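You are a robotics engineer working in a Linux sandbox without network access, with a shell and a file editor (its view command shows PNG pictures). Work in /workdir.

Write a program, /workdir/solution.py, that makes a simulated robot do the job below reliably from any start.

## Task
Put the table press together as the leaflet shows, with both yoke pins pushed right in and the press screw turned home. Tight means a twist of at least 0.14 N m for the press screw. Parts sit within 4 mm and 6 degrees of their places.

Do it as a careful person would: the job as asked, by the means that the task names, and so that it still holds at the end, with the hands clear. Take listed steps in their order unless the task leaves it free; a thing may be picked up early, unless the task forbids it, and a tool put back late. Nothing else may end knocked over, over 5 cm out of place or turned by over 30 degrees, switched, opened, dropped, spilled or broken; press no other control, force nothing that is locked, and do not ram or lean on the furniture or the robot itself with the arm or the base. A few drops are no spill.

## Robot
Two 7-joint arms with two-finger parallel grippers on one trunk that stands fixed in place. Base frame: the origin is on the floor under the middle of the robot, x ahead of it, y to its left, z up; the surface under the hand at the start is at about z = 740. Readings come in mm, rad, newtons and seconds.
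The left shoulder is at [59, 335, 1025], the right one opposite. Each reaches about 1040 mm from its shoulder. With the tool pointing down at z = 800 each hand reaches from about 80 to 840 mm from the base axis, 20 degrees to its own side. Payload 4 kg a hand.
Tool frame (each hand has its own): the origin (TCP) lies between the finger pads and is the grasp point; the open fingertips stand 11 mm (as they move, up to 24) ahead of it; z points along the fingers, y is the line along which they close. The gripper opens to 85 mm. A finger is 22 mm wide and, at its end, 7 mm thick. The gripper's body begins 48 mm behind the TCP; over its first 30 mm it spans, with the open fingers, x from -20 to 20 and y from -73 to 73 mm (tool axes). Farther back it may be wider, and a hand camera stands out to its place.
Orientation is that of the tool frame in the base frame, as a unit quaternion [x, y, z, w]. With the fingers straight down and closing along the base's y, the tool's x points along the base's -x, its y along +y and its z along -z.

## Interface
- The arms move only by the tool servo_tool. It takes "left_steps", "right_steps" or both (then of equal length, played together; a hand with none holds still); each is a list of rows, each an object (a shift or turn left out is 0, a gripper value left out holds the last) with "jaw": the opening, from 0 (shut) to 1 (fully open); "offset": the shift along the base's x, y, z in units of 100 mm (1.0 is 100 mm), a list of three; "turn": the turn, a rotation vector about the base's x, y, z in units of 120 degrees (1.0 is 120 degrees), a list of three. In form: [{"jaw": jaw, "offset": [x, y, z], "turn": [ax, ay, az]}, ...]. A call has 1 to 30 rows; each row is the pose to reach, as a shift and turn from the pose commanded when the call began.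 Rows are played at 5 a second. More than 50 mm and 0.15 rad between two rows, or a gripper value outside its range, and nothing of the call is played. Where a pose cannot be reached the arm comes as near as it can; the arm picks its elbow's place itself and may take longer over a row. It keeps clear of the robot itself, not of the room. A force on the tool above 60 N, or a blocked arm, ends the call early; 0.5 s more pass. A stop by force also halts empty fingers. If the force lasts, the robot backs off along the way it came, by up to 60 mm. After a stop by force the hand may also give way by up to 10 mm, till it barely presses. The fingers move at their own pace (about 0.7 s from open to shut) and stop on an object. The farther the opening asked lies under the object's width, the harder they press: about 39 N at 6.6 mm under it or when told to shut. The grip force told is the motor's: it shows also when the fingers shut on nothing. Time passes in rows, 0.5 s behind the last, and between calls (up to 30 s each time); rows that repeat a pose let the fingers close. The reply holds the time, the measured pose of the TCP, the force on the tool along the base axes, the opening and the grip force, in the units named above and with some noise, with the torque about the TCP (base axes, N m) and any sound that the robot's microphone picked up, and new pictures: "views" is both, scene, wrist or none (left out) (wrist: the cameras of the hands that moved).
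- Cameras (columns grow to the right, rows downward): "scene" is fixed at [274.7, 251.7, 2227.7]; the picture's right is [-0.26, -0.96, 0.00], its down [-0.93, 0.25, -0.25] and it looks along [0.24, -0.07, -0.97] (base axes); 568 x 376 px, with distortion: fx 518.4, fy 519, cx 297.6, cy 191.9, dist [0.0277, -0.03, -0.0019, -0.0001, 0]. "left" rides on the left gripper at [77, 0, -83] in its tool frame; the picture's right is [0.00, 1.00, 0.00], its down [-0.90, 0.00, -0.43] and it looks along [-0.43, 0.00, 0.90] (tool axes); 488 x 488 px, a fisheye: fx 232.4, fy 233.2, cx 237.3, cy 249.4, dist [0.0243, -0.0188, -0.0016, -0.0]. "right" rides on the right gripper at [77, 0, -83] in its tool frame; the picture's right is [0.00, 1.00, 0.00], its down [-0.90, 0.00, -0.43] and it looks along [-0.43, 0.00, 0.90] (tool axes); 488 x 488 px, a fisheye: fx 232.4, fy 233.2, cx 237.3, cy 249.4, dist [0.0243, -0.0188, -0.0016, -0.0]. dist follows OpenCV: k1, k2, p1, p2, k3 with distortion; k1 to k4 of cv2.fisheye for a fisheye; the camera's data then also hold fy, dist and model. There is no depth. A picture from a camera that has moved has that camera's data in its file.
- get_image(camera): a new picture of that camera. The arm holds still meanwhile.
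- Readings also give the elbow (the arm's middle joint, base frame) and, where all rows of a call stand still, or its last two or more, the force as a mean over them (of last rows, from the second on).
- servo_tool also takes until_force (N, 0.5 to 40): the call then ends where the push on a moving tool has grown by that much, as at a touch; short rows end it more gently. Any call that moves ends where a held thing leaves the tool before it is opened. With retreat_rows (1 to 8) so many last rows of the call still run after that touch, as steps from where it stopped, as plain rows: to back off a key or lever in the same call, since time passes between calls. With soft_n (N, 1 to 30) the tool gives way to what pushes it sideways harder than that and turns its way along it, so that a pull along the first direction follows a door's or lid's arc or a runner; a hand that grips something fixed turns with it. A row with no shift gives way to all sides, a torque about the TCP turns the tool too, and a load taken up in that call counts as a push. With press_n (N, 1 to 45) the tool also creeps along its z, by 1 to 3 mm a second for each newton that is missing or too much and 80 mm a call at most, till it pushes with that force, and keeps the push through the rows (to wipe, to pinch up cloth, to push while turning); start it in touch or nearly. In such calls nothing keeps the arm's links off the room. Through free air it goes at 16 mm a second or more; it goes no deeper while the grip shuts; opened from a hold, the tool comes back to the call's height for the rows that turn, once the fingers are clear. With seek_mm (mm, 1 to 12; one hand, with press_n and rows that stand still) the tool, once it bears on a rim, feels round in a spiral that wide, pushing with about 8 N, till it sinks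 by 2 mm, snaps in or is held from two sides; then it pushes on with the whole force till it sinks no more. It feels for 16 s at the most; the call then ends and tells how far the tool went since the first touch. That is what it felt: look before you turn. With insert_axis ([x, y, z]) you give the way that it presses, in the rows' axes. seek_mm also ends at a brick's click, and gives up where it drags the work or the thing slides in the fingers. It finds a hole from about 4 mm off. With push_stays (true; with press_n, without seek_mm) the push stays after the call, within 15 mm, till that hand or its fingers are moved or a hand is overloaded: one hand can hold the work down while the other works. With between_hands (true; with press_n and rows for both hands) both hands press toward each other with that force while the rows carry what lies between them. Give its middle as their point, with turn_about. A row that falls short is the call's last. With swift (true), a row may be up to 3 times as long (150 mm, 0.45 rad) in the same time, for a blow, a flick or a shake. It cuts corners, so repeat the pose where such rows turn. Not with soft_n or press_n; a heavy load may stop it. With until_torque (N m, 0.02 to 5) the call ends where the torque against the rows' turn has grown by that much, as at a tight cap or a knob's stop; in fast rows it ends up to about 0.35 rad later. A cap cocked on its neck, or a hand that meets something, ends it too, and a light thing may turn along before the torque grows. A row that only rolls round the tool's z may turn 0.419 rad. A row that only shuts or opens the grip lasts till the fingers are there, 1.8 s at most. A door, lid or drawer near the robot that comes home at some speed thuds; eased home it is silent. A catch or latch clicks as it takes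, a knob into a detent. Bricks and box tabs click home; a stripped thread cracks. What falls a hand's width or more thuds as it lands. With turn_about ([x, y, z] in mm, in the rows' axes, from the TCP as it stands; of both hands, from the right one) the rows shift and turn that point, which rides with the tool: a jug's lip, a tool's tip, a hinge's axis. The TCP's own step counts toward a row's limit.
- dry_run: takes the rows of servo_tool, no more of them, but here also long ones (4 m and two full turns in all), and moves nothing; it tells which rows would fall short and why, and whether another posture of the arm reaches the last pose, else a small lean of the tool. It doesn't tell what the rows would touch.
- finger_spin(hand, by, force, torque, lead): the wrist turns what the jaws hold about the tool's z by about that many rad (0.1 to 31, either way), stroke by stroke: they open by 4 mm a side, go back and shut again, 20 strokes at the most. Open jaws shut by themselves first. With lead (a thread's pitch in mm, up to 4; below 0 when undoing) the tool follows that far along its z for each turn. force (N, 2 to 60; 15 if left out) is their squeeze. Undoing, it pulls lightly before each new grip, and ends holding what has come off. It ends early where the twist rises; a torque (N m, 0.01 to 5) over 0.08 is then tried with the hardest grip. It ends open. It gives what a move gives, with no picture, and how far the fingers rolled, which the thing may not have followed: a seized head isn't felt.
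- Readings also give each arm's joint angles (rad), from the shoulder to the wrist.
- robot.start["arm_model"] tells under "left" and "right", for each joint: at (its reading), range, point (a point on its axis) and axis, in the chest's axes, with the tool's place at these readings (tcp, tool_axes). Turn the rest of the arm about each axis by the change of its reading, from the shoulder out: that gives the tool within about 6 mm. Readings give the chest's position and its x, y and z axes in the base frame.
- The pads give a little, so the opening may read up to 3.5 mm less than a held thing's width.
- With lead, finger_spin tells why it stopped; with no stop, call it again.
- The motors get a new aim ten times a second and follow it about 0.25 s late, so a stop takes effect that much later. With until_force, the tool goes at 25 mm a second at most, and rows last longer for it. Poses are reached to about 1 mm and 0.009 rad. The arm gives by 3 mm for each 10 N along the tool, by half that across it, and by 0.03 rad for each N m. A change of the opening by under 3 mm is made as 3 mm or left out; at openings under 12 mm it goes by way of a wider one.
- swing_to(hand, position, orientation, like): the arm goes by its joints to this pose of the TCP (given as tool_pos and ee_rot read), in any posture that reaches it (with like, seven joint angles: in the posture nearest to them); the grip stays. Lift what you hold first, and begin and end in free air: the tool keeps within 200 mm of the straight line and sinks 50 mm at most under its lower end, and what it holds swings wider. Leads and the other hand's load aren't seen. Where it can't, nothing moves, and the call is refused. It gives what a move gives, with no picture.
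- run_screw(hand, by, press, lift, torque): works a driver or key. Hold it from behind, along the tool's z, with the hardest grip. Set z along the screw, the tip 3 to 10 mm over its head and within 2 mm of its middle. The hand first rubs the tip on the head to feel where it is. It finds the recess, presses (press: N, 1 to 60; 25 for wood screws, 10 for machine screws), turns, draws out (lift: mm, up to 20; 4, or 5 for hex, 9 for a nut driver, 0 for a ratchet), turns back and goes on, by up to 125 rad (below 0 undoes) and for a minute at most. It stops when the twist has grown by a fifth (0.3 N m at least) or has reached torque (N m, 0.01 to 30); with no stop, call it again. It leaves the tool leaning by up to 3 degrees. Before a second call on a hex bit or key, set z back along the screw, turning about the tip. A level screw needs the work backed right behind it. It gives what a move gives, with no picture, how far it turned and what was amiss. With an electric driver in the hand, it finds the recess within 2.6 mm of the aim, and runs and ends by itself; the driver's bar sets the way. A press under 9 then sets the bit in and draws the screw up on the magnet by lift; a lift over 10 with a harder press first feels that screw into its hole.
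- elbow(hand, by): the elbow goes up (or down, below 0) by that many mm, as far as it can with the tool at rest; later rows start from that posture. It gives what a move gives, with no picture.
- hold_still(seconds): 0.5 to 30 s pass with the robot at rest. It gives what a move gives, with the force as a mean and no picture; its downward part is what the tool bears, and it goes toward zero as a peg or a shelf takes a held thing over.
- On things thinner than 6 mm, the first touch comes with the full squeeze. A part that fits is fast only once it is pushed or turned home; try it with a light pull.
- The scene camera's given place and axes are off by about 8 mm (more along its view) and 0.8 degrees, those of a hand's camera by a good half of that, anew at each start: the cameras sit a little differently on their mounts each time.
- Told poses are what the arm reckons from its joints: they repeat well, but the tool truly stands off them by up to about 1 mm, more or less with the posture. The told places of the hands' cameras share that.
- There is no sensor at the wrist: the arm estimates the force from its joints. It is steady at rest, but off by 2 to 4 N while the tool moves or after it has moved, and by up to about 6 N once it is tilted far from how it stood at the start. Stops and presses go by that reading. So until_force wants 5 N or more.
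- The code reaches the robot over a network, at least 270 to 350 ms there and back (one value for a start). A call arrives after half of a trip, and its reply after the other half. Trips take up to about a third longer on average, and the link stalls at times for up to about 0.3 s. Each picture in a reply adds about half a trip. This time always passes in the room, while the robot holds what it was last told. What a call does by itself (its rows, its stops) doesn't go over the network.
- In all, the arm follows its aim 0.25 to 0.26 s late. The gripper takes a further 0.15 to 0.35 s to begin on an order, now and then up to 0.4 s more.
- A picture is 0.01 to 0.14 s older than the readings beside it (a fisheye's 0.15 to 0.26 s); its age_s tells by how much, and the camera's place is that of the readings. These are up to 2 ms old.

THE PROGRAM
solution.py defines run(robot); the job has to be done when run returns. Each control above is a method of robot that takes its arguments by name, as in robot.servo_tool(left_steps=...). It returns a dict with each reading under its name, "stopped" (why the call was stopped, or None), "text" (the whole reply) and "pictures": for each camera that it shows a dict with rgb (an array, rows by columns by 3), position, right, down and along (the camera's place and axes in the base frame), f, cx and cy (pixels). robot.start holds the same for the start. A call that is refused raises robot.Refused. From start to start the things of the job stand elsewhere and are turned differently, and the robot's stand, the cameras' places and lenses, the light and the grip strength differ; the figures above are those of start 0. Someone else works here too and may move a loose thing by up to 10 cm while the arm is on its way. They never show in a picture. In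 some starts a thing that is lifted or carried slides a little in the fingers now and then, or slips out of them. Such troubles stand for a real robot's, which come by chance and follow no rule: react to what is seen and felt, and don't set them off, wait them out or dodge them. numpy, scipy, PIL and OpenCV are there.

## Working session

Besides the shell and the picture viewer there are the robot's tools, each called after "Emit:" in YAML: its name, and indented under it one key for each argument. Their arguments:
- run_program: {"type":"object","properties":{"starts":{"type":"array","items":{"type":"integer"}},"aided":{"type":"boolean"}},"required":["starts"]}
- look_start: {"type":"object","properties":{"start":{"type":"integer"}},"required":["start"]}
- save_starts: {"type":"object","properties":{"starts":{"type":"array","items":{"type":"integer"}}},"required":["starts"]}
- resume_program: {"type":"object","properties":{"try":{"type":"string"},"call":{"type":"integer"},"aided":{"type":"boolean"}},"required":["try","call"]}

Start 0 reads:
t: 0.0
left_tool_pos: [492.0, 230.9, 1046.6]
left_ee_rot: [-0.001, 1.0, 0.0, 0.0]
left_ft_force: [0.0, 0.0, 0.0]
left_moment: [0.0, 0.0, 0.0]
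left_grip_width: 85.1
left_grasp_force: 0.1
left_joint angles: [-0.225, 0.408, -0.675, 1.436, 0.255, 1.386, 2.683]
left_elbow: [218.1, 372.9, 1413.2]
right_tool_pos: [422.8, -181.7, 1087.6]
right_ee_rot: [0.0, 1.0, 0.0, 0.0]
right_ft_force: [0.0, 0.0, 0.0]
right_moment: [0.0, 0.0, 0.0]
right_grip_width: 85.1
right_grasp_force: 0.0
right_joint angles: [-0.293, 0.307, -0.927, 1.489, 0.244, 1.468, 2.505]
right_elbow: [175.0, -373.1, 1426.9]
chest position: [0.1, -0.0, 1024.8]
chest axes: [[1.0, 0.0004, 0.0], [-0.0004, 1.0, 0.0], [0.0, 0.0, 1.0]]
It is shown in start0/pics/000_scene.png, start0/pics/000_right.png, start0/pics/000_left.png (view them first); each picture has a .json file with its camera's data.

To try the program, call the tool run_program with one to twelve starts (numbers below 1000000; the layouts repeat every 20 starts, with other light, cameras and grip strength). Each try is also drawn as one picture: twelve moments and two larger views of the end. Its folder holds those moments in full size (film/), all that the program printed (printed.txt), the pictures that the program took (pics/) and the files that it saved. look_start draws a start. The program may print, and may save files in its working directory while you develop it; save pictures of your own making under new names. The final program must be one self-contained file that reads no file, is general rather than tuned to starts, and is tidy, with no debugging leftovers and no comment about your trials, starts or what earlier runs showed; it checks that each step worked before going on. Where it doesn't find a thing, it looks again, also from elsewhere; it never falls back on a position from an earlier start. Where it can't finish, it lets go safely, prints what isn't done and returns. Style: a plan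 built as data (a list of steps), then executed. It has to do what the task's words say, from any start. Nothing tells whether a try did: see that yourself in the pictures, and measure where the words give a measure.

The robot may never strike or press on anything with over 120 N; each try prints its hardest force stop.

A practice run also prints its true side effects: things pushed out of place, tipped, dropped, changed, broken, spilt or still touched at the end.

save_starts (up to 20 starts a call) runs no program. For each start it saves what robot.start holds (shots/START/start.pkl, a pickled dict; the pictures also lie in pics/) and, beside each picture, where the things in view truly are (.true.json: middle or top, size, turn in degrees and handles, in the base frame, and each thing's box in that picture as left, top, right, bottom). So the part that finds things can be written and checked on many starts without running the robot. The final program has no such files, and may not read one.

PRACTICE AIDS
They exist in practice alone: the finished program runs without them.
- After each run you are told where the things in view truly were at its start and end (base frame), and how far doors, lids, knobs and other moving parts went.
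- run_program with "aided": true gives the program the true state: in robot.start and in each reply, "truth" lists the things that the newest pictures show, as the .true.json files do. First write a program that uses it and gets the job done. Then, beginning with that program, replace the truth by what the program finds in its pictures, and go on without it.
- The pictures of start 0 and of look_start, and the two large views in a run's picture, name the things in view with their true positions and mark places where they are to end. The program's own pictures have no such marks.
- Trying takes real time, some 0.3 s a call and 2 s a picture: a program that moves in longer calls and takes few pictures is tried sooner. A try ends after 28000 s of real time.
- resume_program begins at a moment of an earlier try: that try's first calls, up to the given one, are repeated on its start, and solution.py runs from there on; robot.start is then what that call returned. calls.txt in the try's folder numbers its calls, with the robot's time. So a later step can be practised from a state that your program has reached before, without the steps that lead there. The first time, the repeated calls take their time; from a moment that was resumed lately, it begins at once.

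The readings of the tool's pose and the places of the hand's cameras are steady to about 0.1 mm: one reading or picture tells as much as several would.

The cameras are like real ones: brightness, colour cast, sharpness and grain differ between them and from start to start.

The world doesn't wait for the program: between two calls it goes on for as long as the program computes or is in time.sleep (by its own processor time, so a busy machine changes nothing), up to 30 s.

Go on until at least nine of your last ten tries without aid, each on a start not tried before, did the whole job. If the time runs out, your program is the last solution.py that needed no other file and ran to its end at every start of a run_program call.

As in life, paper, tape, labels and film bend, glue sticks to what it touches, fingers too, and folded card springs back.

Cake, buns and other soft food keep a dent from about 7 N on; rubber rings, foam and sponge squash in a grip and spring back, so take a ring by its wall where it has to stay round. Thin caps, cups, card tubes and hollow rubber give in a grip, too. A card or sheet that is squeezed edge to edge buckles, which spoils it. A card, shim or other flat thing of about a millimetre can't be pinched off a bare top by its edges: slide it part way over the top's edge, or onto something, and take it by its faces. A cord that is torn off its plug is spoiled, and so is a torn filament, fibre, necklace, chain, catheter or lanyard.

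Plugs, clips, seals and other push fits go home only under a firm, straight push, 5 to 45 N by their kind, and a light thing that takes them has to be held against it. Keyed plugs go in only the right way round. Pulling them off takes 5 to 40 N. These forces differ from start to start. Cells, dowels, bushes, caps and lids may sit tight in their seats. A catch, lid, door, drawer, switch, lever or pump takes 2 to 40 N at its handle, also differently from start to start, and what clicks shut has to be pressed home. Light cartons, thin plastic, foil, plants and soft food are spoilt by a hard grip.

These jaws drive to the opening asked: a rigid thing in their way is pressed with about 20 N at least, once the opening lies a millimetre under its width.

```bash
cd /workdir; ls -laR . | head -50; cat start0/pics/*.json
```

```text
.:
total 16
drwxr-xr-x  4 agent agent 4096 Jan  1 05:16 .
drwxr-xr-x 22 root  root  4096 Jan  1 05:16 ..
drwxr-xr-x  2 agent agent 4096 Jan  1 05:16 pics
drwxr-xr-x  3 agent agent 4096 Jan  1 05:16 start0

./pics:
total 8
drwxr-xr-x 2 agent agent 4096 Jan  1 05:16 .
drwxr-xr-x 4 agent agent 4096 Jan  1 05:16 ..

./start0:
total 12
drwxr-xr-x 3 agent agent 4096 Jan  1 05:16 .
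drwxr-xr-x 4 agent agent 4096 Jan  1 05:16 ..
drwxr-xr-x 2 agent agent 4096 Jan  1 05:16 pics

./start0/pics:
total 1048
drwxr-xr-x 2 agent agent   4096 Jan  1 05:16 .
drwxr-xr-x 3 agent agent   4096 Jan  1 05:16 ..
-rw-r--r-- 1 agent agent    268 Jan  1  1970 000_left.json
-rw-r--r-- 1 agent agent 377095 Jan  1  1970 000_left.png
-rw-r--r-- 1 agent agent    269 Jan  1  1970 000_right.json
-rw-r--r-- 1 agent agent 362576 Jan  1  1970 000_right.png
-rw-r--r-- 1 agent agent    275 Jan  1  1970 000_scene.json
-rw-r--r-- 1 agent agent 305569 Jan  1  1970 000_scene.png
{"position": [415.0, 231.0, 1129.3], "right": [0.0008, 1.0, 0.0011], "down": [0.9025, -0.0012, 0.4307], "along": [0.4307, 0.0006, -0.9025], "f": 232.4, "cx": 237.3, "cy": 249.4, "fy": 233.2, "dist": [0.0243, -0.0188, -0.0016, -0.0], "model": "fisheye", "age_s": 0.164}{"position": [345.4, -180.6, 1170.0], "right": [0.0028, 1.0, 0.0011], "down": [0.9021, -0.003, 0.4315], "along": [0.4315, -0.0002, -0.9021], "f": 232.4, "cx": 237.3, "cy": 249.4, "fy": 233.2, "dist": [0.0243, -0.0188, -0.0016, -0.0], "model": "fisheye", "age_s": 0.234}{"position": [274.7, 251.7, 2227.7], "right": [-0.2627, -0.9649, 0.0], "down": [-0.9336, 0.2542, -0.2524], "along": [0.2436, -0.0663, -0.9676], "f": 518.4, "cx": 297.6, "cy": 191.9, "fy": 519.0, "dist": [0.0277, -0.03, -0.0019, -0.0001, 0], "model": "radial", "age_s": 0.117}
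```

View /workdir/start0/pics/000_scene.png

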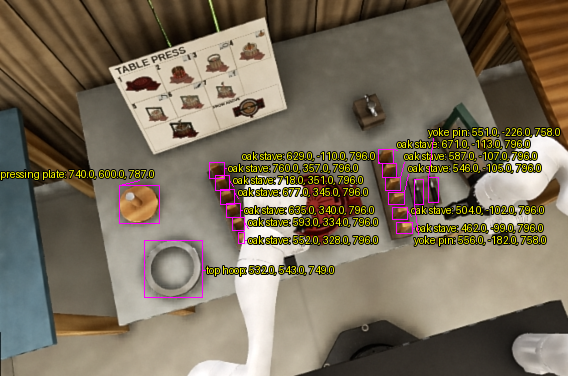

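View /workdir/start0/pics/000_right.png

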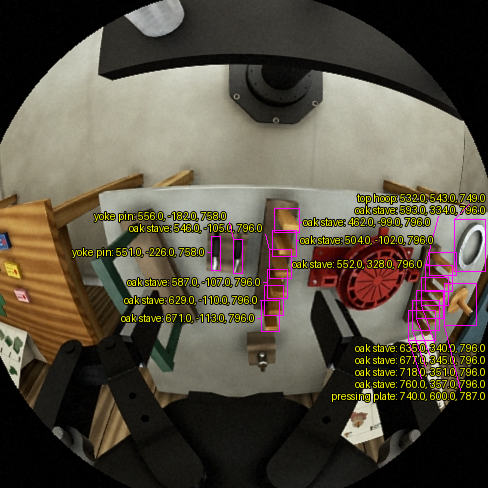

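View /workdir/start0/pics/000_left.png

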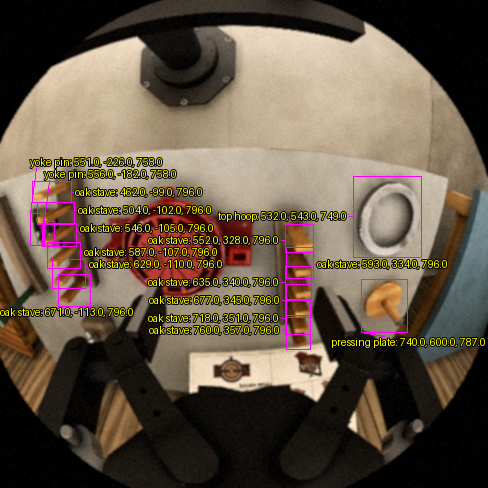

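Emit:
save_starts:
  starts: [0,1,2,3,4,5,6,7,8,9,10,11,12,13,14,15,16,17,18,19]

```text
shots/0: start.pkl, pics/000_scene.true.json, pics/000_right.true.json, pics/000_left.true.json
shots/1: start.pkl, pics/000_scene.true.json, pics/000_right.true.json, pics/000_left.true.json
shots/2: start.pkl, pics/000_scene.true.json, pics/000_right.true.json, pics/000_left.true.json
shots/3: start.pkl, pics/000_scene.true.json, pics/000_right.true.json, pics/000_left.true.json
shots/4: start.pkl, pics/000_scene.true.json, pics/000_right.true.json, pics/000_left.true.json
shots/5: start.pkl, pics/000_scene.true.json, pics/000_right.true.json, pics/000_left.true.json
shots/6: start.pkl, pics/000_scene.true.json, pics/000_right.true.json, pics/000_left.true.json
shots/7: start.pkl, pics/000_scene.true.json, pics/000_right.true.json, pics/000_left.true.json
shots/8: start.pkl, pics/000_scene.true.json, pics/000_right.true.json, pics/000_left.true.json
shots/9: start.pkl, pics/000_scene.true.json, pics/000_right.true.json, pics/000_left.true.json
shots/10: start.pkl, pics/000_scene.true.json, pics/000_right.true.json, pics/000_left.true.json
shots/11: start.pkl, pics/000_scene.true.json, pics/000_right.true.json, pics/000_left.true.json
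shots/12: start.pkl, pics/000_scene.true.json, pics/000_right.true.json, pics/000_left.true.json
shots/13: start.pkl, pics/000_scene.true.json, pics/000_right.true.json, pics/000_left.true.json
shots/14: start.pkl, pics/000_scene.true.json, pics/000_right.true.json, pics/000_left.true.json
shots/15: start.pkl, pics/000_scene.true.json, pics/000_right.true.json, pics/000_left.true.json
shots/16: start.pkl, pics/000_scene.true.json, pics/000_right.true.json, pics/000_left.true.json
shots/17: start.pkl, pics/000_scene.true.json, pics/000_right.true.json, pics/000_left.true.json
shots/18: start.pkl, pics/000_scene.true.json, pics/000_right.true.json, pics/000_left.true.json
shots/19: start.pkl, pics/000_scene.true.json, pics/000_right.true.json, pics/000_left.true.json
```

```bash
cd /workdir; ls -R shots | head -40; nproc; free -g; python3 -c "import cv2,scipy,numpy,sys;print(cv2.__version__,scipy.__version__,numpy.__version__,sys.version)"; pip list 2>/dev/null
```

```text
shots:
0
1
10
11
12
13
14
15
16
17
18
19
2
3
4
5
6
7
8
9

shots/0:
pics
start.pkl

shots/0/pics:
000_left.json
000_left.png
000_left.true.json
000_right.json
000_right.png
000_right.true.json
000_scene.json
000_scene.png
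000_scene.true.json

shots/1:
pics
start.pkl
2
               total        used        free      shared  buff/cache   available
Mem:               3           0           3           0           0           3
Swap:              0           0           0
4.12.0 1.16.1 2.3.5 3.13.15 (main, Aug  5 2026, 12:25:43) [GCC 15.3.0]
```

```bash
cd /workdir; cat shots/0/pics/000_scene.true.json; echo; cat shots/0/pics/000_left.true.json | head -c 1500; echo; python3 -c "
import pickle
s=pickle.load(open('shots/0/start.pkl','rb'))
for k,v in s.items():
    if k=='pictures':
        for c,p in v.items(): print(c,{a:(b if a!='rgb' else b.shape) for a,b in p.items()})
    else: print(k,repr(v))
"
```

```text
{"time_s": 0.0, "things": [{"name": "oak stave", "centre": [552.0, 328.0, 796.0], "size": [26.0, 11.0, 100.0], "yaw": -82.0, "tilt": 0, "foot_top_z": [746.0, 846.0], "box": [238, 232, 244, 243]}, {"name": "oak stave", "centre": [593.0, 334.0, 796.0], "size": [26.0, 11.0, 100.0], "yaw": -82.0, "tilt": 0, "foot_top_z": [746.0, 846.0], "box": [232, 217, 244, 230]}, {"name": "oak stave", "centre": [635.0, 340.0, 796.0], "size": [26.0, 11.0, 100.0], "yaw": -82.0, "tilt": 0, "foot_top_z": [746.0, 846.0], "box": [226, 203, 240, 217]}, {"name": "oak stave", "centre": [677.0, 345.0, 796.0], "size": [26.0, 11.0, 100.0], "yaw": -82.0, "tilt": 0, "foot_top_z": [746.0, 846.0], "box": [220, 189, 234, 204]}, {"name": "oak stave", "centre": [718.0, 351.0, 796.0], "size": [26.0, 11.0, 100.0], "yaw": -82.0, "tilt": 0, "foot_top_z": [746.0, 846.0], "box": [215, 175, 229, 190]}, {"name": "oak stave", "centre": [760.0, 357.0, 796.0], "size": [26.0, 11.0, 100.0], "yaw": -82.0, "tilt": 0, "foot_top_z": [746.0, 846.0], "box": [209, 162, 224, 178]}, {"name": "oak stave", "centre": [462.0, -99.0, 796.0],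 "size": [26.0, 11.0, 100.0], "yaw": -94.0, "tilt": 0, "foot_top_z": [746.0, 846.0], "box": [396, 222, 412, 233]}, {"name": "oak stave", "centre": [504.0, -102.0, 796.0], "size": [26.0, 11.0, 100.0], "yaw": -94.0, "tilt": 0, "foot_top_z": [746.0, 846.0], "box": [392, 207, 407, 219]}, {"name": "oak stave", "centre": [546.0, -105.0, 796.0], "size": [26.0, 11.0, 100.0], "yaw": -94.0, "tilt": 0, "foot_top_z": [746.0, 846.0], "box": [388, 192, 404, 204]}, {"name": "oak stave", "centre": [587.0, -107.0, 796.0], "size": [26.0, 11.0, 100.0], "yaw": -94.0, "tilt": 0, "foot_top_z": [746.0, 846.0], "box": [385, 177, 400, 190]}, {"name": "oak stave", "centre": [629.0, -110.0, 796.0], "size": [26.0, 11.0, 100.0], "yaw": -94.0, "tilt": 0, "foot_top_z": [746.0, 846.0], "box": [382, 163, 396, 177]}, {"name": "oak stave", "centre": [671.0, -113.0, 796.0], "size": [26.0, 11.0, 100.0], "yaw": -94.0, "tilt": 0, "foot_top_z": [746.0, 846.0], "box": [378, 149, 393, 163]}, {"name": "yoke pin", "centre": [556.0, -182.0, 758.0], "size": [16.0, 16.0, 72.0], "yaw": -95.0, "tilt": 90, "foot_top_z": [750.0, 766.0], "box": [414, 179, 423, 204]}, {"name": "yoke pin", "centre": [551.0, -226.0, 758.0], "size": [16.0, 16.0, 72.0], "yaw": -95.0, "tilt": 90, "foot_top_z": [750.0, 766.0], "box": [428, 177, 438, 202]}, {"name": "top hoop", "centre": [532.0, 543.0, 749.0], "size": [156.0, 156.0, 19.0], "yaw": 179.0, "tilt": 0, "foot_top_z": [740.0, 759.0], "box": [144, 240, 202, 297]}, {"name": "pressing plate", "centre": [740.0, 600.0, 787.0], "size": [110.0, 110.0, 93.0], "yaw": 110.0, "tilt": 0, "foot_top_z": [740.0, 833.0], "box": [119, 185, 159, 223]}]}
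{"time_s": 0.0, "things": [{"name": "oak stave", "centre": [552.0, 328.0, 796.0], "size": [26.0, 11.0, 100.0], "yaw": -82.0, "tilt": 0, "foot_top_z": [746.0, 846.0], "box": [285, 224, 313, 252]}, {"name": "oak stave", "centre": [593.0, 334.0, 796.0], "size": [26.0, 11.0, 100.0], "yaw": -82.0, "tilt": 0, "foot_top_z": [746.0, 846.0], "box": [286, 247, 313, 278]}, {"name": "oak stave", "centre": [635.0, 340.0, 796.0], "size": [26.0, 11.0, 100.0], "yaw": -82.0, "tilt": 0, "foot_top_z": [746.0, 846.0], "box": [285, 266, 311, 299]}, {"name": "oak stave", "centre": [677.0, 345.0, 796.0], "size": [26.0, 11.0, 100.0], "yaw": -82.0, "tilt": 0, "foot_top_z": [746.0, 846.0], "box": [286, 284, 311, 317]}, {"name": "oak stave", "centre": [718.0, 351.0, 796.0], "size": [26.0, 11.0, 100.0], "yaw": -82.0, "tilt": 0, "foot_top_z": [746.0, 846.0], "box": [285, 300, 310, 334]}, {"name": "oak stave", "centre": [760.0, 357.0, 796.0], "size": [26.0, 11.0, 100.0], "yaw": -82.0, "tilt": 0, "foot_top_z": [746.0, 846.0], "box": [286, 315, 310, 349]}, {"name": "oak stave", "centre": [462.0, -99.0, 796.0], "size": [26.0, 11.0, 100.0], "yaw": -94.0, "tilt": 0, "foot_top_z": [746.0, 846.0], "box": [32, 181, 71, 202]}, {"name": "oak stave", "centre": [504.0, -102.0, 796.0], "size": [26.0, 11.0, 100.0], "yaw": -94.0, "tilt": 0, "foot_top_z": [746.0, 846.0], "box": [37, 202, 74, 224]}, {"name": "oak stave", "centre": [546.0, -105.0, 796.0], "size": [26.0, 11.0, 100.0], "yaw": -94.0, "tilt": 0, "foot_top_z": 
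stopped None
text 't: 0.0\nleft_tool_pos: [492.0, 230.9, 1046.6]\nleft_ee_rot: [-0.001, 1.0, 0.0, 0.0]\nleft_ft_force: [0.0, 0.0, 0.0]\nleft_moment: [0.0, 0.0, 0.0]\nleft_grip_width: 85.1\nleft_grasp_force: 0.1\nleft_joint angles: [-0.225, 0.408, -0.675, 1.436, 0.255, 1.386, 2.683]\nleft_elbow: [218.1, 372.9, 1413.2]\nright_tool_pos: [422.8, -181.7, 1087.6]\nright_ee_rot: [0.0, 1.0, 0.0, 0.0]\nright_ft_force: [0.0, 0.0, 0.0]\nright_moment: [0.0, 0.0, 0.0]\nright_grip_width: 85.1\nright_grasp_force: 0.0\nright_joint angles: [-0.293, 0.307, -0.927, 1.489, 0.244, 1.468, 2.505]\nright_elbow: [175.0, -373.1, 1426.9]\nchest position: [0.1, -0.0, 1024.8]\nchest axes: [[1.0, 0.0004, 0.0], [-0.0004, 1.0, 0.0], [0.0, 0.0, 1.0]]'
t 0.0
left_tool_pos [492.0, 230.9, 1046.6]
left_ee_rot [-0.001, 1.0, 0.0, 0.0]
left_ft_force [0.0, 0.0, 0.0]
left_moment [0.0, 0.0, 0.0]
left_grip_width 85.1
left_grasp_force 0.1
left_joint angles [-0.225, 0.408, -0.675, 1.436, 0.255, 1.386, 2.683]
left_elbow [218.1, 372.9, 1413.2]
right_tool_pos [422.8, -181.7, 1087.6]
right_ee_rot [0.0, 1.0, 0.0, 0.0]
right_ft_force [0.0, 0.0, 0.0]
right_moment [0.0, 0.0, 0.0]
right_grip_width 85.1
right_grasp_force 0.0
right_joint angles [-0.293, 0.307, -0.927, 1.489, 0.244, 1.468, 2.505]
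right_elbow [175.0, -373.1, 1426.9]
chest position [0.1, -0.0, 1024.8]
chest axes [[1.0, 0.0004, 0.0], [-0.0004, 1.0, 0.0], [0.0, 0.0, 1.0]]
scene {'position': array([ 274.7,  251.7, 2227.7]), 'right': array([-0.2627, -0.9649,  0.    ]), 'down': array([-0.9336,  0.2542, -0.2524]), 'along': array([ 0.2436, -0.0663, -0.9676]), 'f': 518.4, 'cx': 297.6, 'cy': 191.9, 'fy': 519.0, 'dist': array([ 0.0277, -0.03  , -0.0019, -0.0001,  0.    ]), 'model': 'radial', 'age_s': 0.117, 'rgb': (376, 568, 3)}
right {'position': array([ 345.4, -180.6, 1170. ]), 'right': array([0.0028, 1.    , 0.0011]), 'down': array([ 0.9021, -0.003 ,  0.4315]), 'along': array([ 4.315e-01, -2.000e-04, -9.021e-01]), 'f': 232.4, 'cx': 237.3, 'cy': 249.4, 'fy': 233.2, 'dist': array([ 0.0243, -0.0188, -0.0016, -0.    ]), 'model': 'fisheye', 'age_s': 0.234, 'rgb': (488, 488, 3)}
left {'position': array([ 415. ,  231. , 1129.3]), 'right': array([8.0e-04, 1.0e+00, 1.1e-03]), 'down': array([ 0.9025, -0.0012,  0.4307]), 'along': array([ 4.307e-01,  6.000e-04, -9.025e-01]), 'f': 232.4, 'cx': 237.3, 'cy': 249.4, 'fy': 233.2, 'dist': array([ 0.0243, -0.0188, -0.0016, -0.    ]), 'model': 'fisheye', 'age_s': 0.164, 'rgb': (488, 488, 3)}
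arm_model {'left': {'at': [-0.22445, 0.40823, -0.67579, 1.43676, 0.25552, 1.38614, 2.68275], 'range': [[-3.05433, 3.05433], [-2.19911, 2.19911], [-3.05433, 3.05433], [0.03491, 2.53073], [-3.05433, 3.05433], [-2.04204, 2.04204], [-3.05433, 3.05433]], 'point': [[60.0, 330.0, -128.4], [58.8, 335.2, 0.0], [138.8, 360.0, 193.1], [217.8, 373.0, 387.8], [399.1, 276.7, 350.9], [492.4, 230.6, 331.4], [492.2, 230.5, 164.0]], 'axis': [[0.0, 0.0, -1.0], [-0.2226, 0.9749, 0.0], [0.3871, 0.0884, 0.9178], [0.386, 0.8884, -0.2484], [0.8816, -0.4346, -0.1843], [0.4421, 0.8969, 0.0001], [-0.0006, 0.0004, -1.0]], 'slides': [False, False, False, False, False, False, False], 'tcp': [492.1, 230.5, 21.9], 'tool_axes': [[-1.0, -0.0009, 0.0006], [-0.0009, 1.0, 0.0004], [-0.0006, 0.0004, -1.0]]}, 'right': {'at': [-0.29391, 0.30648, -0.92712, 1.48824, 0.24504, 1.46835, 2.50525], 'range': [[-3.05433, 3.05433], [-2.19911, 2.19911], [-3.05433, 3.05433], [0.03491, 2.53073], [-3.05433, 3.05433], [-2.04204, 2.04204], [-3.05433, 3.05433]], 'point': [[60.0, -330.0, -128.4], [58.4, -335.1, 0.0], [117.3, -359.6, 200.6], [174.5, -373.0, 402.7], [337.9, -244.8, 383.0], [422.6, -182.1, 372.3], [422.5, -181.9, 204.8]], 'axis': [[0.0, 0.0, 1.0], [0.2897, 0.9571, 0.0], [-0.2888, 0.0874, -0.9534], [-0.5561, 0.7953, 0.2413], [-0.8005, -0.5906, 0.1017], [-0.5937, 0.8047, -0.0001], [-0.0005, -0.0003, 1.0]], 'slides': [False, False, False, False, False, False, False], 'tcp': [422.6, -181.9, 62.8], 'tool_axes': [[-1.0, 0.0008, -0.0005], [0.0008, 1.0, 0.0003], [0.0005, 0.0003, -1.0]]}}
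```

```bash
cd /workdir; mkdir -p dev v; cat > dev/mont.py <<'E'
import cv2,sys,numpy as np
def mont(ims,cols):
    h=max(i.shape[0] for i in ims); w=max(i.shape[1] for i in ims)
    rows=(len(ims)+cols-1)//cols
    out=np.zeros((rows*h,cols*w,3),np.uint8)
    for k,i in enumerate(ims):
        out[k//cols*h:k//cols*h+i.shape[0],k%cols*w:k%cols*w+i.shape[1]]=i
    return out
if __name__=='__main__':
    o=sys.argv[1]; cols=int(sys.argv[2]); sc=float(sys.argv[3])
    ims=[cv2.resize(cv2.imread(f),None,fx=sc,fy=sc,interpolation=cv2.INTER_CUBIC if sc>1 else cv2.INTER_AREA) for f in sys.argv[4:]]
    cv2.imwrite(o,mont(ims,cols))
E
python3 dev/mont.py v/a.png 3 1 shots/{0..8}/pics/000_scene.png; python3 dev/mont.py v/b.png 3 1 shots/{9..19}/pics/000_scene.png
python3 - <<'E'
import json
for s in range(20):
    seen={}
    for c in ['scene','left','right']:
        for t in json.load(open(f'shots/{s}/pics/000_{c}.true.json'))['things']:
            seen[(t['name'],tuple(t['centre']))]=t
    print('--',s)
    st=[t for t in seen.values() if t['name']=='oak stave']
    print(len(st),[(t['centre'][:2],t['yaw']) for t in st if 1][::5], st[0]['size'],st[0]['foot_top_z'])
    for t in seen.values():
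        if t['name']!='oak stave': print('  ',{k:v for k,v in t.items() if k!='box'})
E
```

```text
-- 0
12 [([552.0, 328.0], -82.0), ([760.0, 357.0], -82.0), ([629.0, -110.0], -94.0)] [26.0, 11.0, 100.0] [746.0, 846.0]
   {'name': 'yoke pin', 'centre': [556.0, -182.0, 758.0], 'size': [16.0, 16.0, 72.0], 'yaw': -95.0, 'tilt': 90, 'foot_top_z': [750.0, 766.0]}
   {'name': 'yoke pin', 'centre': [551.0, -226.0, 758.0], 'size': [16.0, 16.0, 72.0], 'yaw': -95.0, 'tilt': 90, 'foot_top_z': [750.0, 766.0]}
   {'name': 'top hoop', 'centre': [532.0, 543.0, 749.0], 'size': [156.0, 156.0, 19.0], 'yaw': 179.0, 'tilt': 0, 'foot_top_z': [740.0, 759.0]}
   {'name': 'pressing plate', 'centre': [740.0, 600.0, 787.0], 'size': [110.0, 110.0, 93.0], 'yaw': 110.0, 'tilt': 0, 'foot_top_z': [740.0, 833.0]}
-- 1
12 [([463.0, 405.0], -111.0), ([659.0, 330.0], -111.0), ([618.0, 7.0], -67.0)] [26.0, 11.0, 100.0] [746.0, 846.0]
   {'name': 'yoke pin', 'centre': [423.0, -137.0, 758.0], 'size': [16.0, 16.0, 72.0], 'yaw': -89.0, 'tilt': 90, 'foot_top_z': [750.0, 766.0]}
   {'name': 'yoke pin', 'centre': [424.0, -181.0, 758.0], 'size': [16.0, 16.0, 72.0], 'yaw': -89.0, 'tilt': 90, 'foot_top_z': [750.0, 766.0]}
   {'name': 'top hoop', 'centre': [443.0, 612.0, 749.0], 'size': [156.0, 156.0, 19.0], 'yaw': 31.0, 'tilt': 0, 'foot_top_z': [740.0, 759.0]}
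   {'name': 'pressing plate', 'centre': [643.0, 535.0, 787.0], 'size': [110.0, 110.0, 93.0], 'yaw': -113.0, 'tilt': 0, 'foot_top_z': [740.0, 833.0]}
-- 2
12 [([405.0, 286.0], -104.0), ([609.0, 236.0], -104.0), ([537.0, -135.0], -82.0)] [26.0, 11.0, 100.0] [746.0, 846.0]
   {'name': 'yoke pin', 'centre': [401.0, -228.0, 758.0], 'size': [16.0, 16.0, 72.0], 'yaw': -90.0, 'tilt': 90, 'foot_top_z': [750.0, 766.0]}
   {'name': 'yoke pin', 'centre': [401.0, -272.0, 758.0], 'size': [16.0, 16.0, 72.0], 'yaw': -90.0, 'tilt': 90, 'foot_top_z': [750.0, 766.0]}
   {'name': 'top hoop', 'centre': [385.0, 471.0, 749.0], 'size': [156.0, 156.0, 19.0], 'yaw': -102.0, 'tilt': 0, 'foot_top_z': [740.0, 759.0]}
   {'name': 'pressing plate', 'centre': [612.0, 472.0, 787.0], 'size': [110.0, 110.0, 93.0], 'yaw': 132.0, 'tilt': 0, 'foot_top_z': [740.0, 833.0]}
-- 3
12 [([540.0, 389.0], -99.0), ([747.0, 356.0], -99.0), ([644.0, -32.0], -101.0)] [26.0, 11.0, 100.0] [746.0, 846.0]
   {'name': 'yoke pin', 'centre': [540.0, -126.0, 758.0], 'size': [16.0, 16.0, 72.0], 'yaw': -87.0, 'tilt': 90, 'foot_top_z': [750.0, 766.0]}
   {'name': 'yoke pin', 'centre': [542.0, -170.0, 758.0], 'size': [16.0, 16.0, 72.0], 'yaw': -87.0, 'tilt': 90, 'foot_top_z': [750.0, 766.0]}
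   {'name': 'top hoop', 'centre': [562.0, 552.0, 749.0], 'size': [156.0, 156.0, 19.0], 'yaw': -60.0, 'tilt': 0, 'foot_top_z': [740.0, 759.0]}
   {'name': 'pressing plate', 'centre': [762.0, 649.0, 787.0], 'size': [110.0, 110.0, 93.0], 'yaw': 22.0, 'tilt': 0, 'foot_top_z': [740.0, 833.0]}
-- 4
12 [([437.0, 416.0], -94.0), ([646.0, 401.0], -94.0), ([546.0, 18.0], -80.0)] [26.0, 11.0, 100.0] [746.0, 846.0]
   {'name': 'yoke pin', 'centre': [459.0, -87.0, 758.0], 'size': [16.0, 16.0, 72.0], 'yaw': -82.0, 'tilt': 90, 'foot_top_z': [750.0, 766.0]}
   {'name': 'yoke pin', 'centre': [465.0, -131.0, 758.0], 'size': [16.0, 16.0, 72.0], 'yaw': -82.0, 'tilt': 90, 'foot_top_z': [750.0, 766.0]}
   {'name': 'top hoop', 'centre': [408.0, 617.0, 749.0], 'size': [156.0, 156.0, 19.0], 'yaw': -153.0, 'tilt': 0, 'foot_top_z': [740.0, 759.0]}
   {'name': 'pressing plate', 'centre': [608.0, 540.0, 787.0], 'size': [110.0, 110.0, 93.0], 'yaw': -109.0, 'tilt': 0, 'foot_top_z': [740.0, 833.0]}
-- 5
12 [([369.0, 266.0], -88.0), ([579.0, 274.0], -88.0), ([585.0, -155.0], -95.0)] [26.0, 11.0, 100.0] [746.0, 846.0]
   {'name': 'yoke pin', 'centre': [400.0, -238.0, 758.0], 'size': [16.0, 16.0, 72.0], 'yaw': -99.0, 'tilt': 90, 'foot_top_z': [750.0, 766.0]}
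   {'name': 'yoke pin', 'centre': [393.0, -281.0, 758.0], 'size': [16.0, 16.0, 72.0], 'yaw': -99.0, 'tilt': 90, 'foot_top_z': [750.0, 766.0]}
   {'name': 'top hoop', 'centre': [552.0, 440.0, 749.0], 'size': [156.0, 156.0, 19.0], 'yaw': 160.0, 'tilt': 0, 'foot_top_z': [740.0, 759.0]}
   {'name': 'pressing plate', 'centre': [626.0, 77.0, 787.0], 'size': [110.0, 110.0, 93.0], 'yaw': 104.0, 'tilt': 0, 'foot_top_z': [740.0, 833.0]}
-- 6
12 [([413.0, 464.0], -100.0), ([620.0, 427.0], -100.0), ([591.0, 11.0], -87.0)] [26.0, 11.0, 100.0] [746.0, 846.0]
   {'name': 'yoke pin', 'centre': [467.0, -92.0, 758.0], 'size': [16.0, 16.0, 72.0], 'yaw': -110.0, 'tilt': 90, 'foot_top_z': [750.0, 766.0]}
   {'name': 'yoke pin', 'centre': [451.0, -133.0, 758.0], 'size': [16.0, 16.0, 72.0], 'yaw': -110.0, 'tilt': 90, 'foot_top_z': [750.0, 766.0]}
   {'name': 'top hoop', 'centre': [440.0, 671.0, 749.0], 'size': [156.0, 156.0, 19.0], 'yaw': 130.0, 'tilt': 0, 'foot_top_z': [740.0, 759.0]}
   {'name': 'pressing plate', 'centre': [662.0, 258.0, 787.0], 'size': [110.0, 110.0, 93.0], 'yaw': 76.0, 'tilt': 0, 'foot_top_z': [740.0, 833.0]}
-- 7
12 [([506.0, 386.0], -94.0), ([715.0, 372.0], -94.0), ([637.0, -55.0], -91.0)] [26.0, 11.0, 100.0] [746.0, 846.0]
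   {'name': 'yoke pin', 'centre': [535.0, -148.0, 758.0], 'size': [16.0, 16.0, 72.0], 'yaw': -117.0, 'tilt': 90, 'foot_top_z': [750.0, 766.0]}
   {'name': 'yoke pin', 'centre': [515.0, -187.0, 758.0], 'size': [16.0, 16.0, 72.0], 'yaw': -117.0, 'tilt': 90, 'foot_top_z': [750.0, 766.0]}
   {'name': 'top hoop', 'centre': [573.0, 554.0, 749.0], 'size': [156.0, 156.0, 19.0], 'yaw': 122.0, 'tilt': 0, 'foot_top_z': [740.0, 759.0]}
   {'name': 'pressing plate', 'centre': [762.0, 563.0, 787.0], 'size': [110.0, 110.0, 93.0], 'yaw': -104.0, 'tilt': 0, 'foot_top_z': [740.0, 833.0]}
-- 8
12 [([422.0, 277.0], -91.0), ([632.0, 274.0], -91.0), ([620.0, -177.0], -92.0)] [26.0, 11.0, 100.0] [746.0, 846.0]
   {'name': 'yoke pin', 'centre': [463.0, -259.0, 758.0], 'size': [16.0, 16.0, 72.0], 'yaw': -112.0, 'tilt': 90, 'foot_top_z': [750.0, 766.0]}
   {'name': 'yoke pin', 'centre': [447.0, -300.0, 758.0], 'size': [16.0, 16.0, 72.0], 'yaw': -112.0, 'tilt': 90, 'foot_top_z': [750.0, 766.0]}
   {'name': 'top hoop', 'centre': [442.0, 446.0, 749.0], 'size': [156.0, 156.0, 19.0], 'yaw': 101.0, 'tilt': 0, 'foot_top_z': [740.0, 759.0]}
   {'name': 'pressing plate', 'centre': [651.0, 477.0, 787.0], 'size': [110.0, 110.0, 93.0], 'yaw': 55.0, 'tilt': 0, 'foot_top_z': [740.0, 833.0]}
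-- 9
12 [([372.0, 270.0], -78.0), ([577.0, 315.0], -78.0), ([518.0, -120.0], -88.0)] [26.0, 11.0, 100.0] [746.0, 846.0]
   {'name': 'yoke pin', 'centre': [366.0, -228.0, 758.0], 'size': [16.0, 16.0, 72.0], 'yaw': -115.0, 'tilt': 90, 'foot_top_z': [750.0, 766.0]}
   {'name': 'yoke pin', 'centre': [348.0, -268.0, 758.0], 'size': [16.0, 16.0, 72.0], 'yaw': -115.0, 'tilt': 90, 'foot_top_z': [750.0, 766.0]}
   {'name': 'top hoop', 'centre': [387.0, 538.0, 749.0], 'size': [156.0, 156.0, 19.0], 'yaw': 33.0, 'tilt': 0, 'foot_top_z': [740.0, 759.0]}
   {'name': 'pressing plate', 'centre': [643.0, 460.0, 787.0], 'size': [110.0, 110.0, 93.0], 'yaw': 47.0, 'tilt': 0, 'foot_top_z': [740.0, 833.0]}
-- 10
12 [([439.0, 388.0], -119.0), ([623.0, 286.0], -119.0), ([577.0, -87.0], -87.0)] [26.0, 11.0, 100.0] [746.0, 846.0]
   {'name': 'yoke pin', 'centre': [341.0, -170.0, 758.0], 'size': [16.0, 16.0, 72.0], 'yaw': -81.0, 'tilt': 90, 'foot_top_z': [750.0, 766.0]}
   {'name': 'yoke pin', 'centre': [347.0, -213.0, 758.0], 'size': [16.0, 16.0, 72.0], 'yaw': -81.0, 'tilt': 90, 'foot_top_z': [750.0, 766.0]}
   {'name': 'top hoop', 'centre': [418.0, 546.0, 749.0], 'size': [156.0, 156.0, 19.0], 'yaw': 19.0, 'tilt': 0, 'foot_top_z': [740.0, 759.0]}
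   {'name': 'pressing plate', 'centre': [611.0, 540.0, 787.0], 'size': [110.0, 110.0, 93.0], 'yaw': -171.0, 'tilt': 0, 'foot_top_z': [740.0, 833.0]}
-- 11
12 [([392.0, 360.0], -88.0), ([602.0, 368.0], -88.0), ([543.0, -29.0], -89.0)] [26.0, 11.0, 100.0] [746.0, 846.0]
   {'name': 'yoke pin', 'centre': [478.0, -119.0, 758.0], 'size': [16.0, 16.0, 72.0], 'yaw': -103.0, 'tilt': 90, 'foot_top_z': [750.0, 766.0]}
   {'name': 'yoke pin', 'centre': [468.0, -161.0, 758.0], 'size': [16.0, 16.0, 72.0], 'yaw': -103.0, 'tilt': 90, 'foot_top_z': [750.0, 766.0]}
   {'name': 'top hoop', 'centre': [435.0, 551.0, 749.0], 'size': [156.0, 156.0, 19.0], 'yaw': -73.0, 'tilt': 0, 'foot_top_z': [740.0, 759.0]}
   {'name': 'pressing plate', 'centre': [621.0, 537.0, 787.0], 'size': [110.0, 110.0, 93.0], 'yaw': 158.0, 'tilt': 0, 'foot_top_z': [740.0, 833.0]}
-- 12
12 [([471.0, 295.0], -76.0), ([674.0, 347.0], -76.0), ([635.0, -118.0], -84.0)] [26.0, 11.0, 100.0] [746.0, 846.0]
   {'name': 'yoke pin', 'centre': [555.0, -232.0, 758.0], 'size': [16.0, 16.0, 72.0], 'yaw': -100.0, 'tilt': 90, 'foot_top_z': [750.0, 766.0]}
   {'name': 'yoke pin', 'centre': [547.0, -276.0, 758.0], 'size': [16.0, 16.0, 72.0], 'yaw': -100.0, 'tilt': 90, 'foot_top_z': [750.0, 766.0]}
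   {'name': 'top hoop', 'centre': [506.0, 542.0, 749.0], 'size': [156.0, 156.0, 19.0], 'yaw': -118.0, 'tilt': 0, 'foot_top_z': [740.0, 759.0]}
   {'name': 'pressing plate', 'centre': [724.0, 478.0, 787.0], 'size': [110.0, 110.0, 93.0], 'yaw': 18.0, 'tilt': 0, 'foot_top_z': [740.0, 833.0]}
-- 13
12 [([351.0, 382.0], -94.0), ([560.0, 366.0], -94.0), ([432.0, -17.0], -90.0)] [26.0, 11.0, 100.0] [746.0, 846.0]
   {'name': 'yoke pin', 'centre': [337.0, -84.0, 758.0], 'size': [16.0, 16.0, 72.0], 'yaw': -85.0, 'tilt': 90, 'foot_top_z': [750.0, 766.0]}
   {'name': 'yoke pin', 'centre': [340.0, -128.0, 758.0], 'size': [16.0, 16.0, 72.0], 'yaw': -85.0, 'tilt': 90, 'foot_top_z': [750.0, 766.0]}
   {'name': 'top hoop', 'centre': [314.0, 600.0, 749.0], 'size': [156.0, 156.0, 19.0], 'yaw': 1.0, 'tilt': 0, 'foot_top_z': [740.0, 759.0]}
   {'name': 'pressing plate', 'centre': [476.0, 512.0, 787.0], 'size': [110.0, 110.0, 93.0], 'yaw': 8.0, 'tilt': 0, 'foot_top_z': [740.0, 833.0]}
-- 14
12 [([593.0, 258.0], -88.0), ([803.0, 267.0], -88.0), ([635.0, -152.0], -86.0)] [26.0, 11.0, 100.0] [746.0, 846.0]
   {'name': 'yoke pin', 'centre': [567.0, -230.0, 758.0], 'size': [16.0, 16.0, 72.0], 'yaw': -89.0, 'tilt': 90, 'foot_top_z': [750.0, 766.0]}
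   {'name': 'yoke pin', 'centre': [568.0, -274.0, 758.0], 'size': [16.0, 16.0, 72.0], 'yaw': -89.0, 'tilt': 90, 'foot_top_z': [750.0, 766.0]}
   {'name': 'top hoop', 'centre': [531.0, 496.0, 749.0], 'size': [156.0, 156.0, 19.0], 'yaw': 155.0, 'tilt': 0, 'foot_top_z': [740.0, 759.0]}
   {'name': 'pressing plate', 'centre': [733.0, 438.0, 787.0], 'size': [110.0, 110.0, 93.0], 'yaw': 76.0, 'tilt': 0, 'foot_top_z': [740.0, 833.0]}
-- 15
12 [([422.0, 358.0], -80.0), ([629.0, 393.0], -80.0), ([587.0, -73.0], -92.0)] [26.0, 11.0, 100.0] [746.0, 846.0]
   {'name': 'yoke pin', 'centre': [500.0, -178.0, 758.0], 'size': [16.0, 16.0, 72.0], 'yaw': -59.0, 'tilt': 90, 'foot_top_z': [750.0, 766.0]}
   {'name': 'yoke pin', 'centre': [523.0, -215.0, 758.0], 'size': [16.0, 16.0, 72.0], 'yaw': -59.0, 'tilt': 90, 'foot_top_z': [750.0, 766.0]}
   {'name': 'top hoop', 'centre': [639.0, 581.0, 749.0], 'size': [156.0, 156.0, 19.0], 'yaw': -35.0, 'tilt': 0, 'foot_top_z': [740.0, 759.0]}
   {'name': 'pressing plate', 'centre': [715.0, 115.0, 787.0], 'size': [110.0, 110.0, 93.0], 'yaw': 157.0, 'tilt': 0, 'foot_top_z': [740.0, 833.0]}
-- 16
12 [([372.0, 328.0], -95.0), ([581.0, 311.0], -95.0), ([608.0, -37.0], -70.0)] [26.0, 11.0, 100.0] [746.0, 846.0]
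   {'name': 'yoke pin', 'centre': [444.0, -177.0, 758.0], 'size': [16.0, 16.0, 72.0], 'yaw': -107.0, 'tilt': 90, 'foot_top_z': [750.0, 766.0]}
   {'name': 'yoke pin', 'centre': [431.0, -219.0, 758.0], 'size': [16.0, 16.0, 72.0], 'yaw': -107.0, 'tilt': 90, 'foot_top_z': [750.0, 766.0]}
   {'name': 'top hoop', 'centre': [453.0, 580.0, 749.0], 'size': [156.0, 156.0, 19.0], 'yaw': 9.0, 'tilt': 0, 'foot_top_z': [740.0, 759.0]}
   {'name': 'pressing plate', 'centre': [626.0, 450.0, 787.0], 'size': [110.0, 110.0, 93.0], 'yaw': -104.0, 'tilt': 0, 'foot_top_z': [740.0, 833.0]}
-- 17
12 [([342.0, 271.0], -95.0), ([551.0, 254.0], -95.0), ([491.0, -140.0], -90.0)] [26.0, 11.0, 100.0] [746.0, 846.0]
   {'name': 'yoke pin', 'centre': [421.0, -224.0, 758.0], 'size': [16.0, 16.0, 72.0], 'yaw': -100.0, 'tilt': 90, 'foot_top_z': [750.0, 766.0]}
   {'name': 'yoke pin', 'centre': [414.0, -268.0, 758.0], 'size': [16.0, 16.0, 72.0], 'yaw': -100.0, 'tilt': 90, 'foot_top_z': [750.0, 766.0]}
   {'name': 'top hoop', 'centre': [399.0, 478.0, 749.0], 'size': [156.0, 156.0, 19.0], 'yaw': -179.0, 'tilt': 0, 'foot_top_z': [740.0, 759.0]}
   {'name': 'pressing plate', 'centre': [579.0, 476.0, 787.0], 'size': [110.0, 110.0, 93.0], 'yaw': -2.0, 'tilt': 0, 'foot_top_z': [740.0, 833.0]}
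-- 18
12 [([345.0, 395.0], -99.0), ([552.0, 362.0], -99.0), ([497.0, -70.0], -91.0)] [26.0, 11.0, 100.0] [746.0, 846.0]
   {'name': 'yoke pin', 'centre': [415.0, -203.0, 758.0], 'size': [16.0, 16.0, 72.0], 'yaw': -113.0, 'tilt': 90, 'foot_top_z': [750.0, 766.0]}
   {'name': 'yoke pin', 'centre': [398.0, -244.0, 758.0], 'size': [16.0, 16.0, 72.0], 'yaw': -113.0, 'tilt': 90, 'foot_top_z': [750.0, 766.0]}
   {'name': 'top hoop', 'centre': [463.0, 568.0, 749.0], 'size': [156.0, 156.0, 19.0], 'yaw': -25.0, 'tilt': 0, 'foot_top_z': [740.0, 759.0]}
   {'name': 'pressing plate', 'centre': [577.0, 159.0, 787.0], 'size': [110.0, 110.0, 93.0], 'yaw': 79.0, 'tilt': 0, 'foot_top_z': [740.0, 833.0]}
-- 19
12 [([426.0, 375.0], -100.0), ([633.0, 340.0], -100.0), ([536.0, -25.0], -94.0)] [26.0, 11.0, 100.0] [746.0, 846.0]
   {'name': 'yoke pin', 'centre': [442.0, -121.0, 758.0], 'size': [16.0, 16.0, 72.0], 'yaw': -99.0, 'tilt': 90, 'foot_top_z': [750.0, 766.0]}
   {'name': 'yoke pin', 'centre': [435.0, -164.0, 758.0], 'size': [16.0, 16.0, 72.0], 'yaw': -99.0, 'tilt': 90, 'foot_top_z': [750.0, 766.0]}
   {'name': 'top hoop', 'centre': [409.0, 520.0, 749.0], 'size': [156.0, 156.0, 19.0], 'yaw': 179.0, 'tilt': 0, 'foot_top_z': [740.0, 759.0]}
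   {'name': 'pressing plate', 'centre': [565.0, 485.0, 787.0], 'size': [110.0, 110.0, 93.0], 'yaw': -173.0, 'tilt': 0, 'foot_top_z': [740.0, 833.0]}
```

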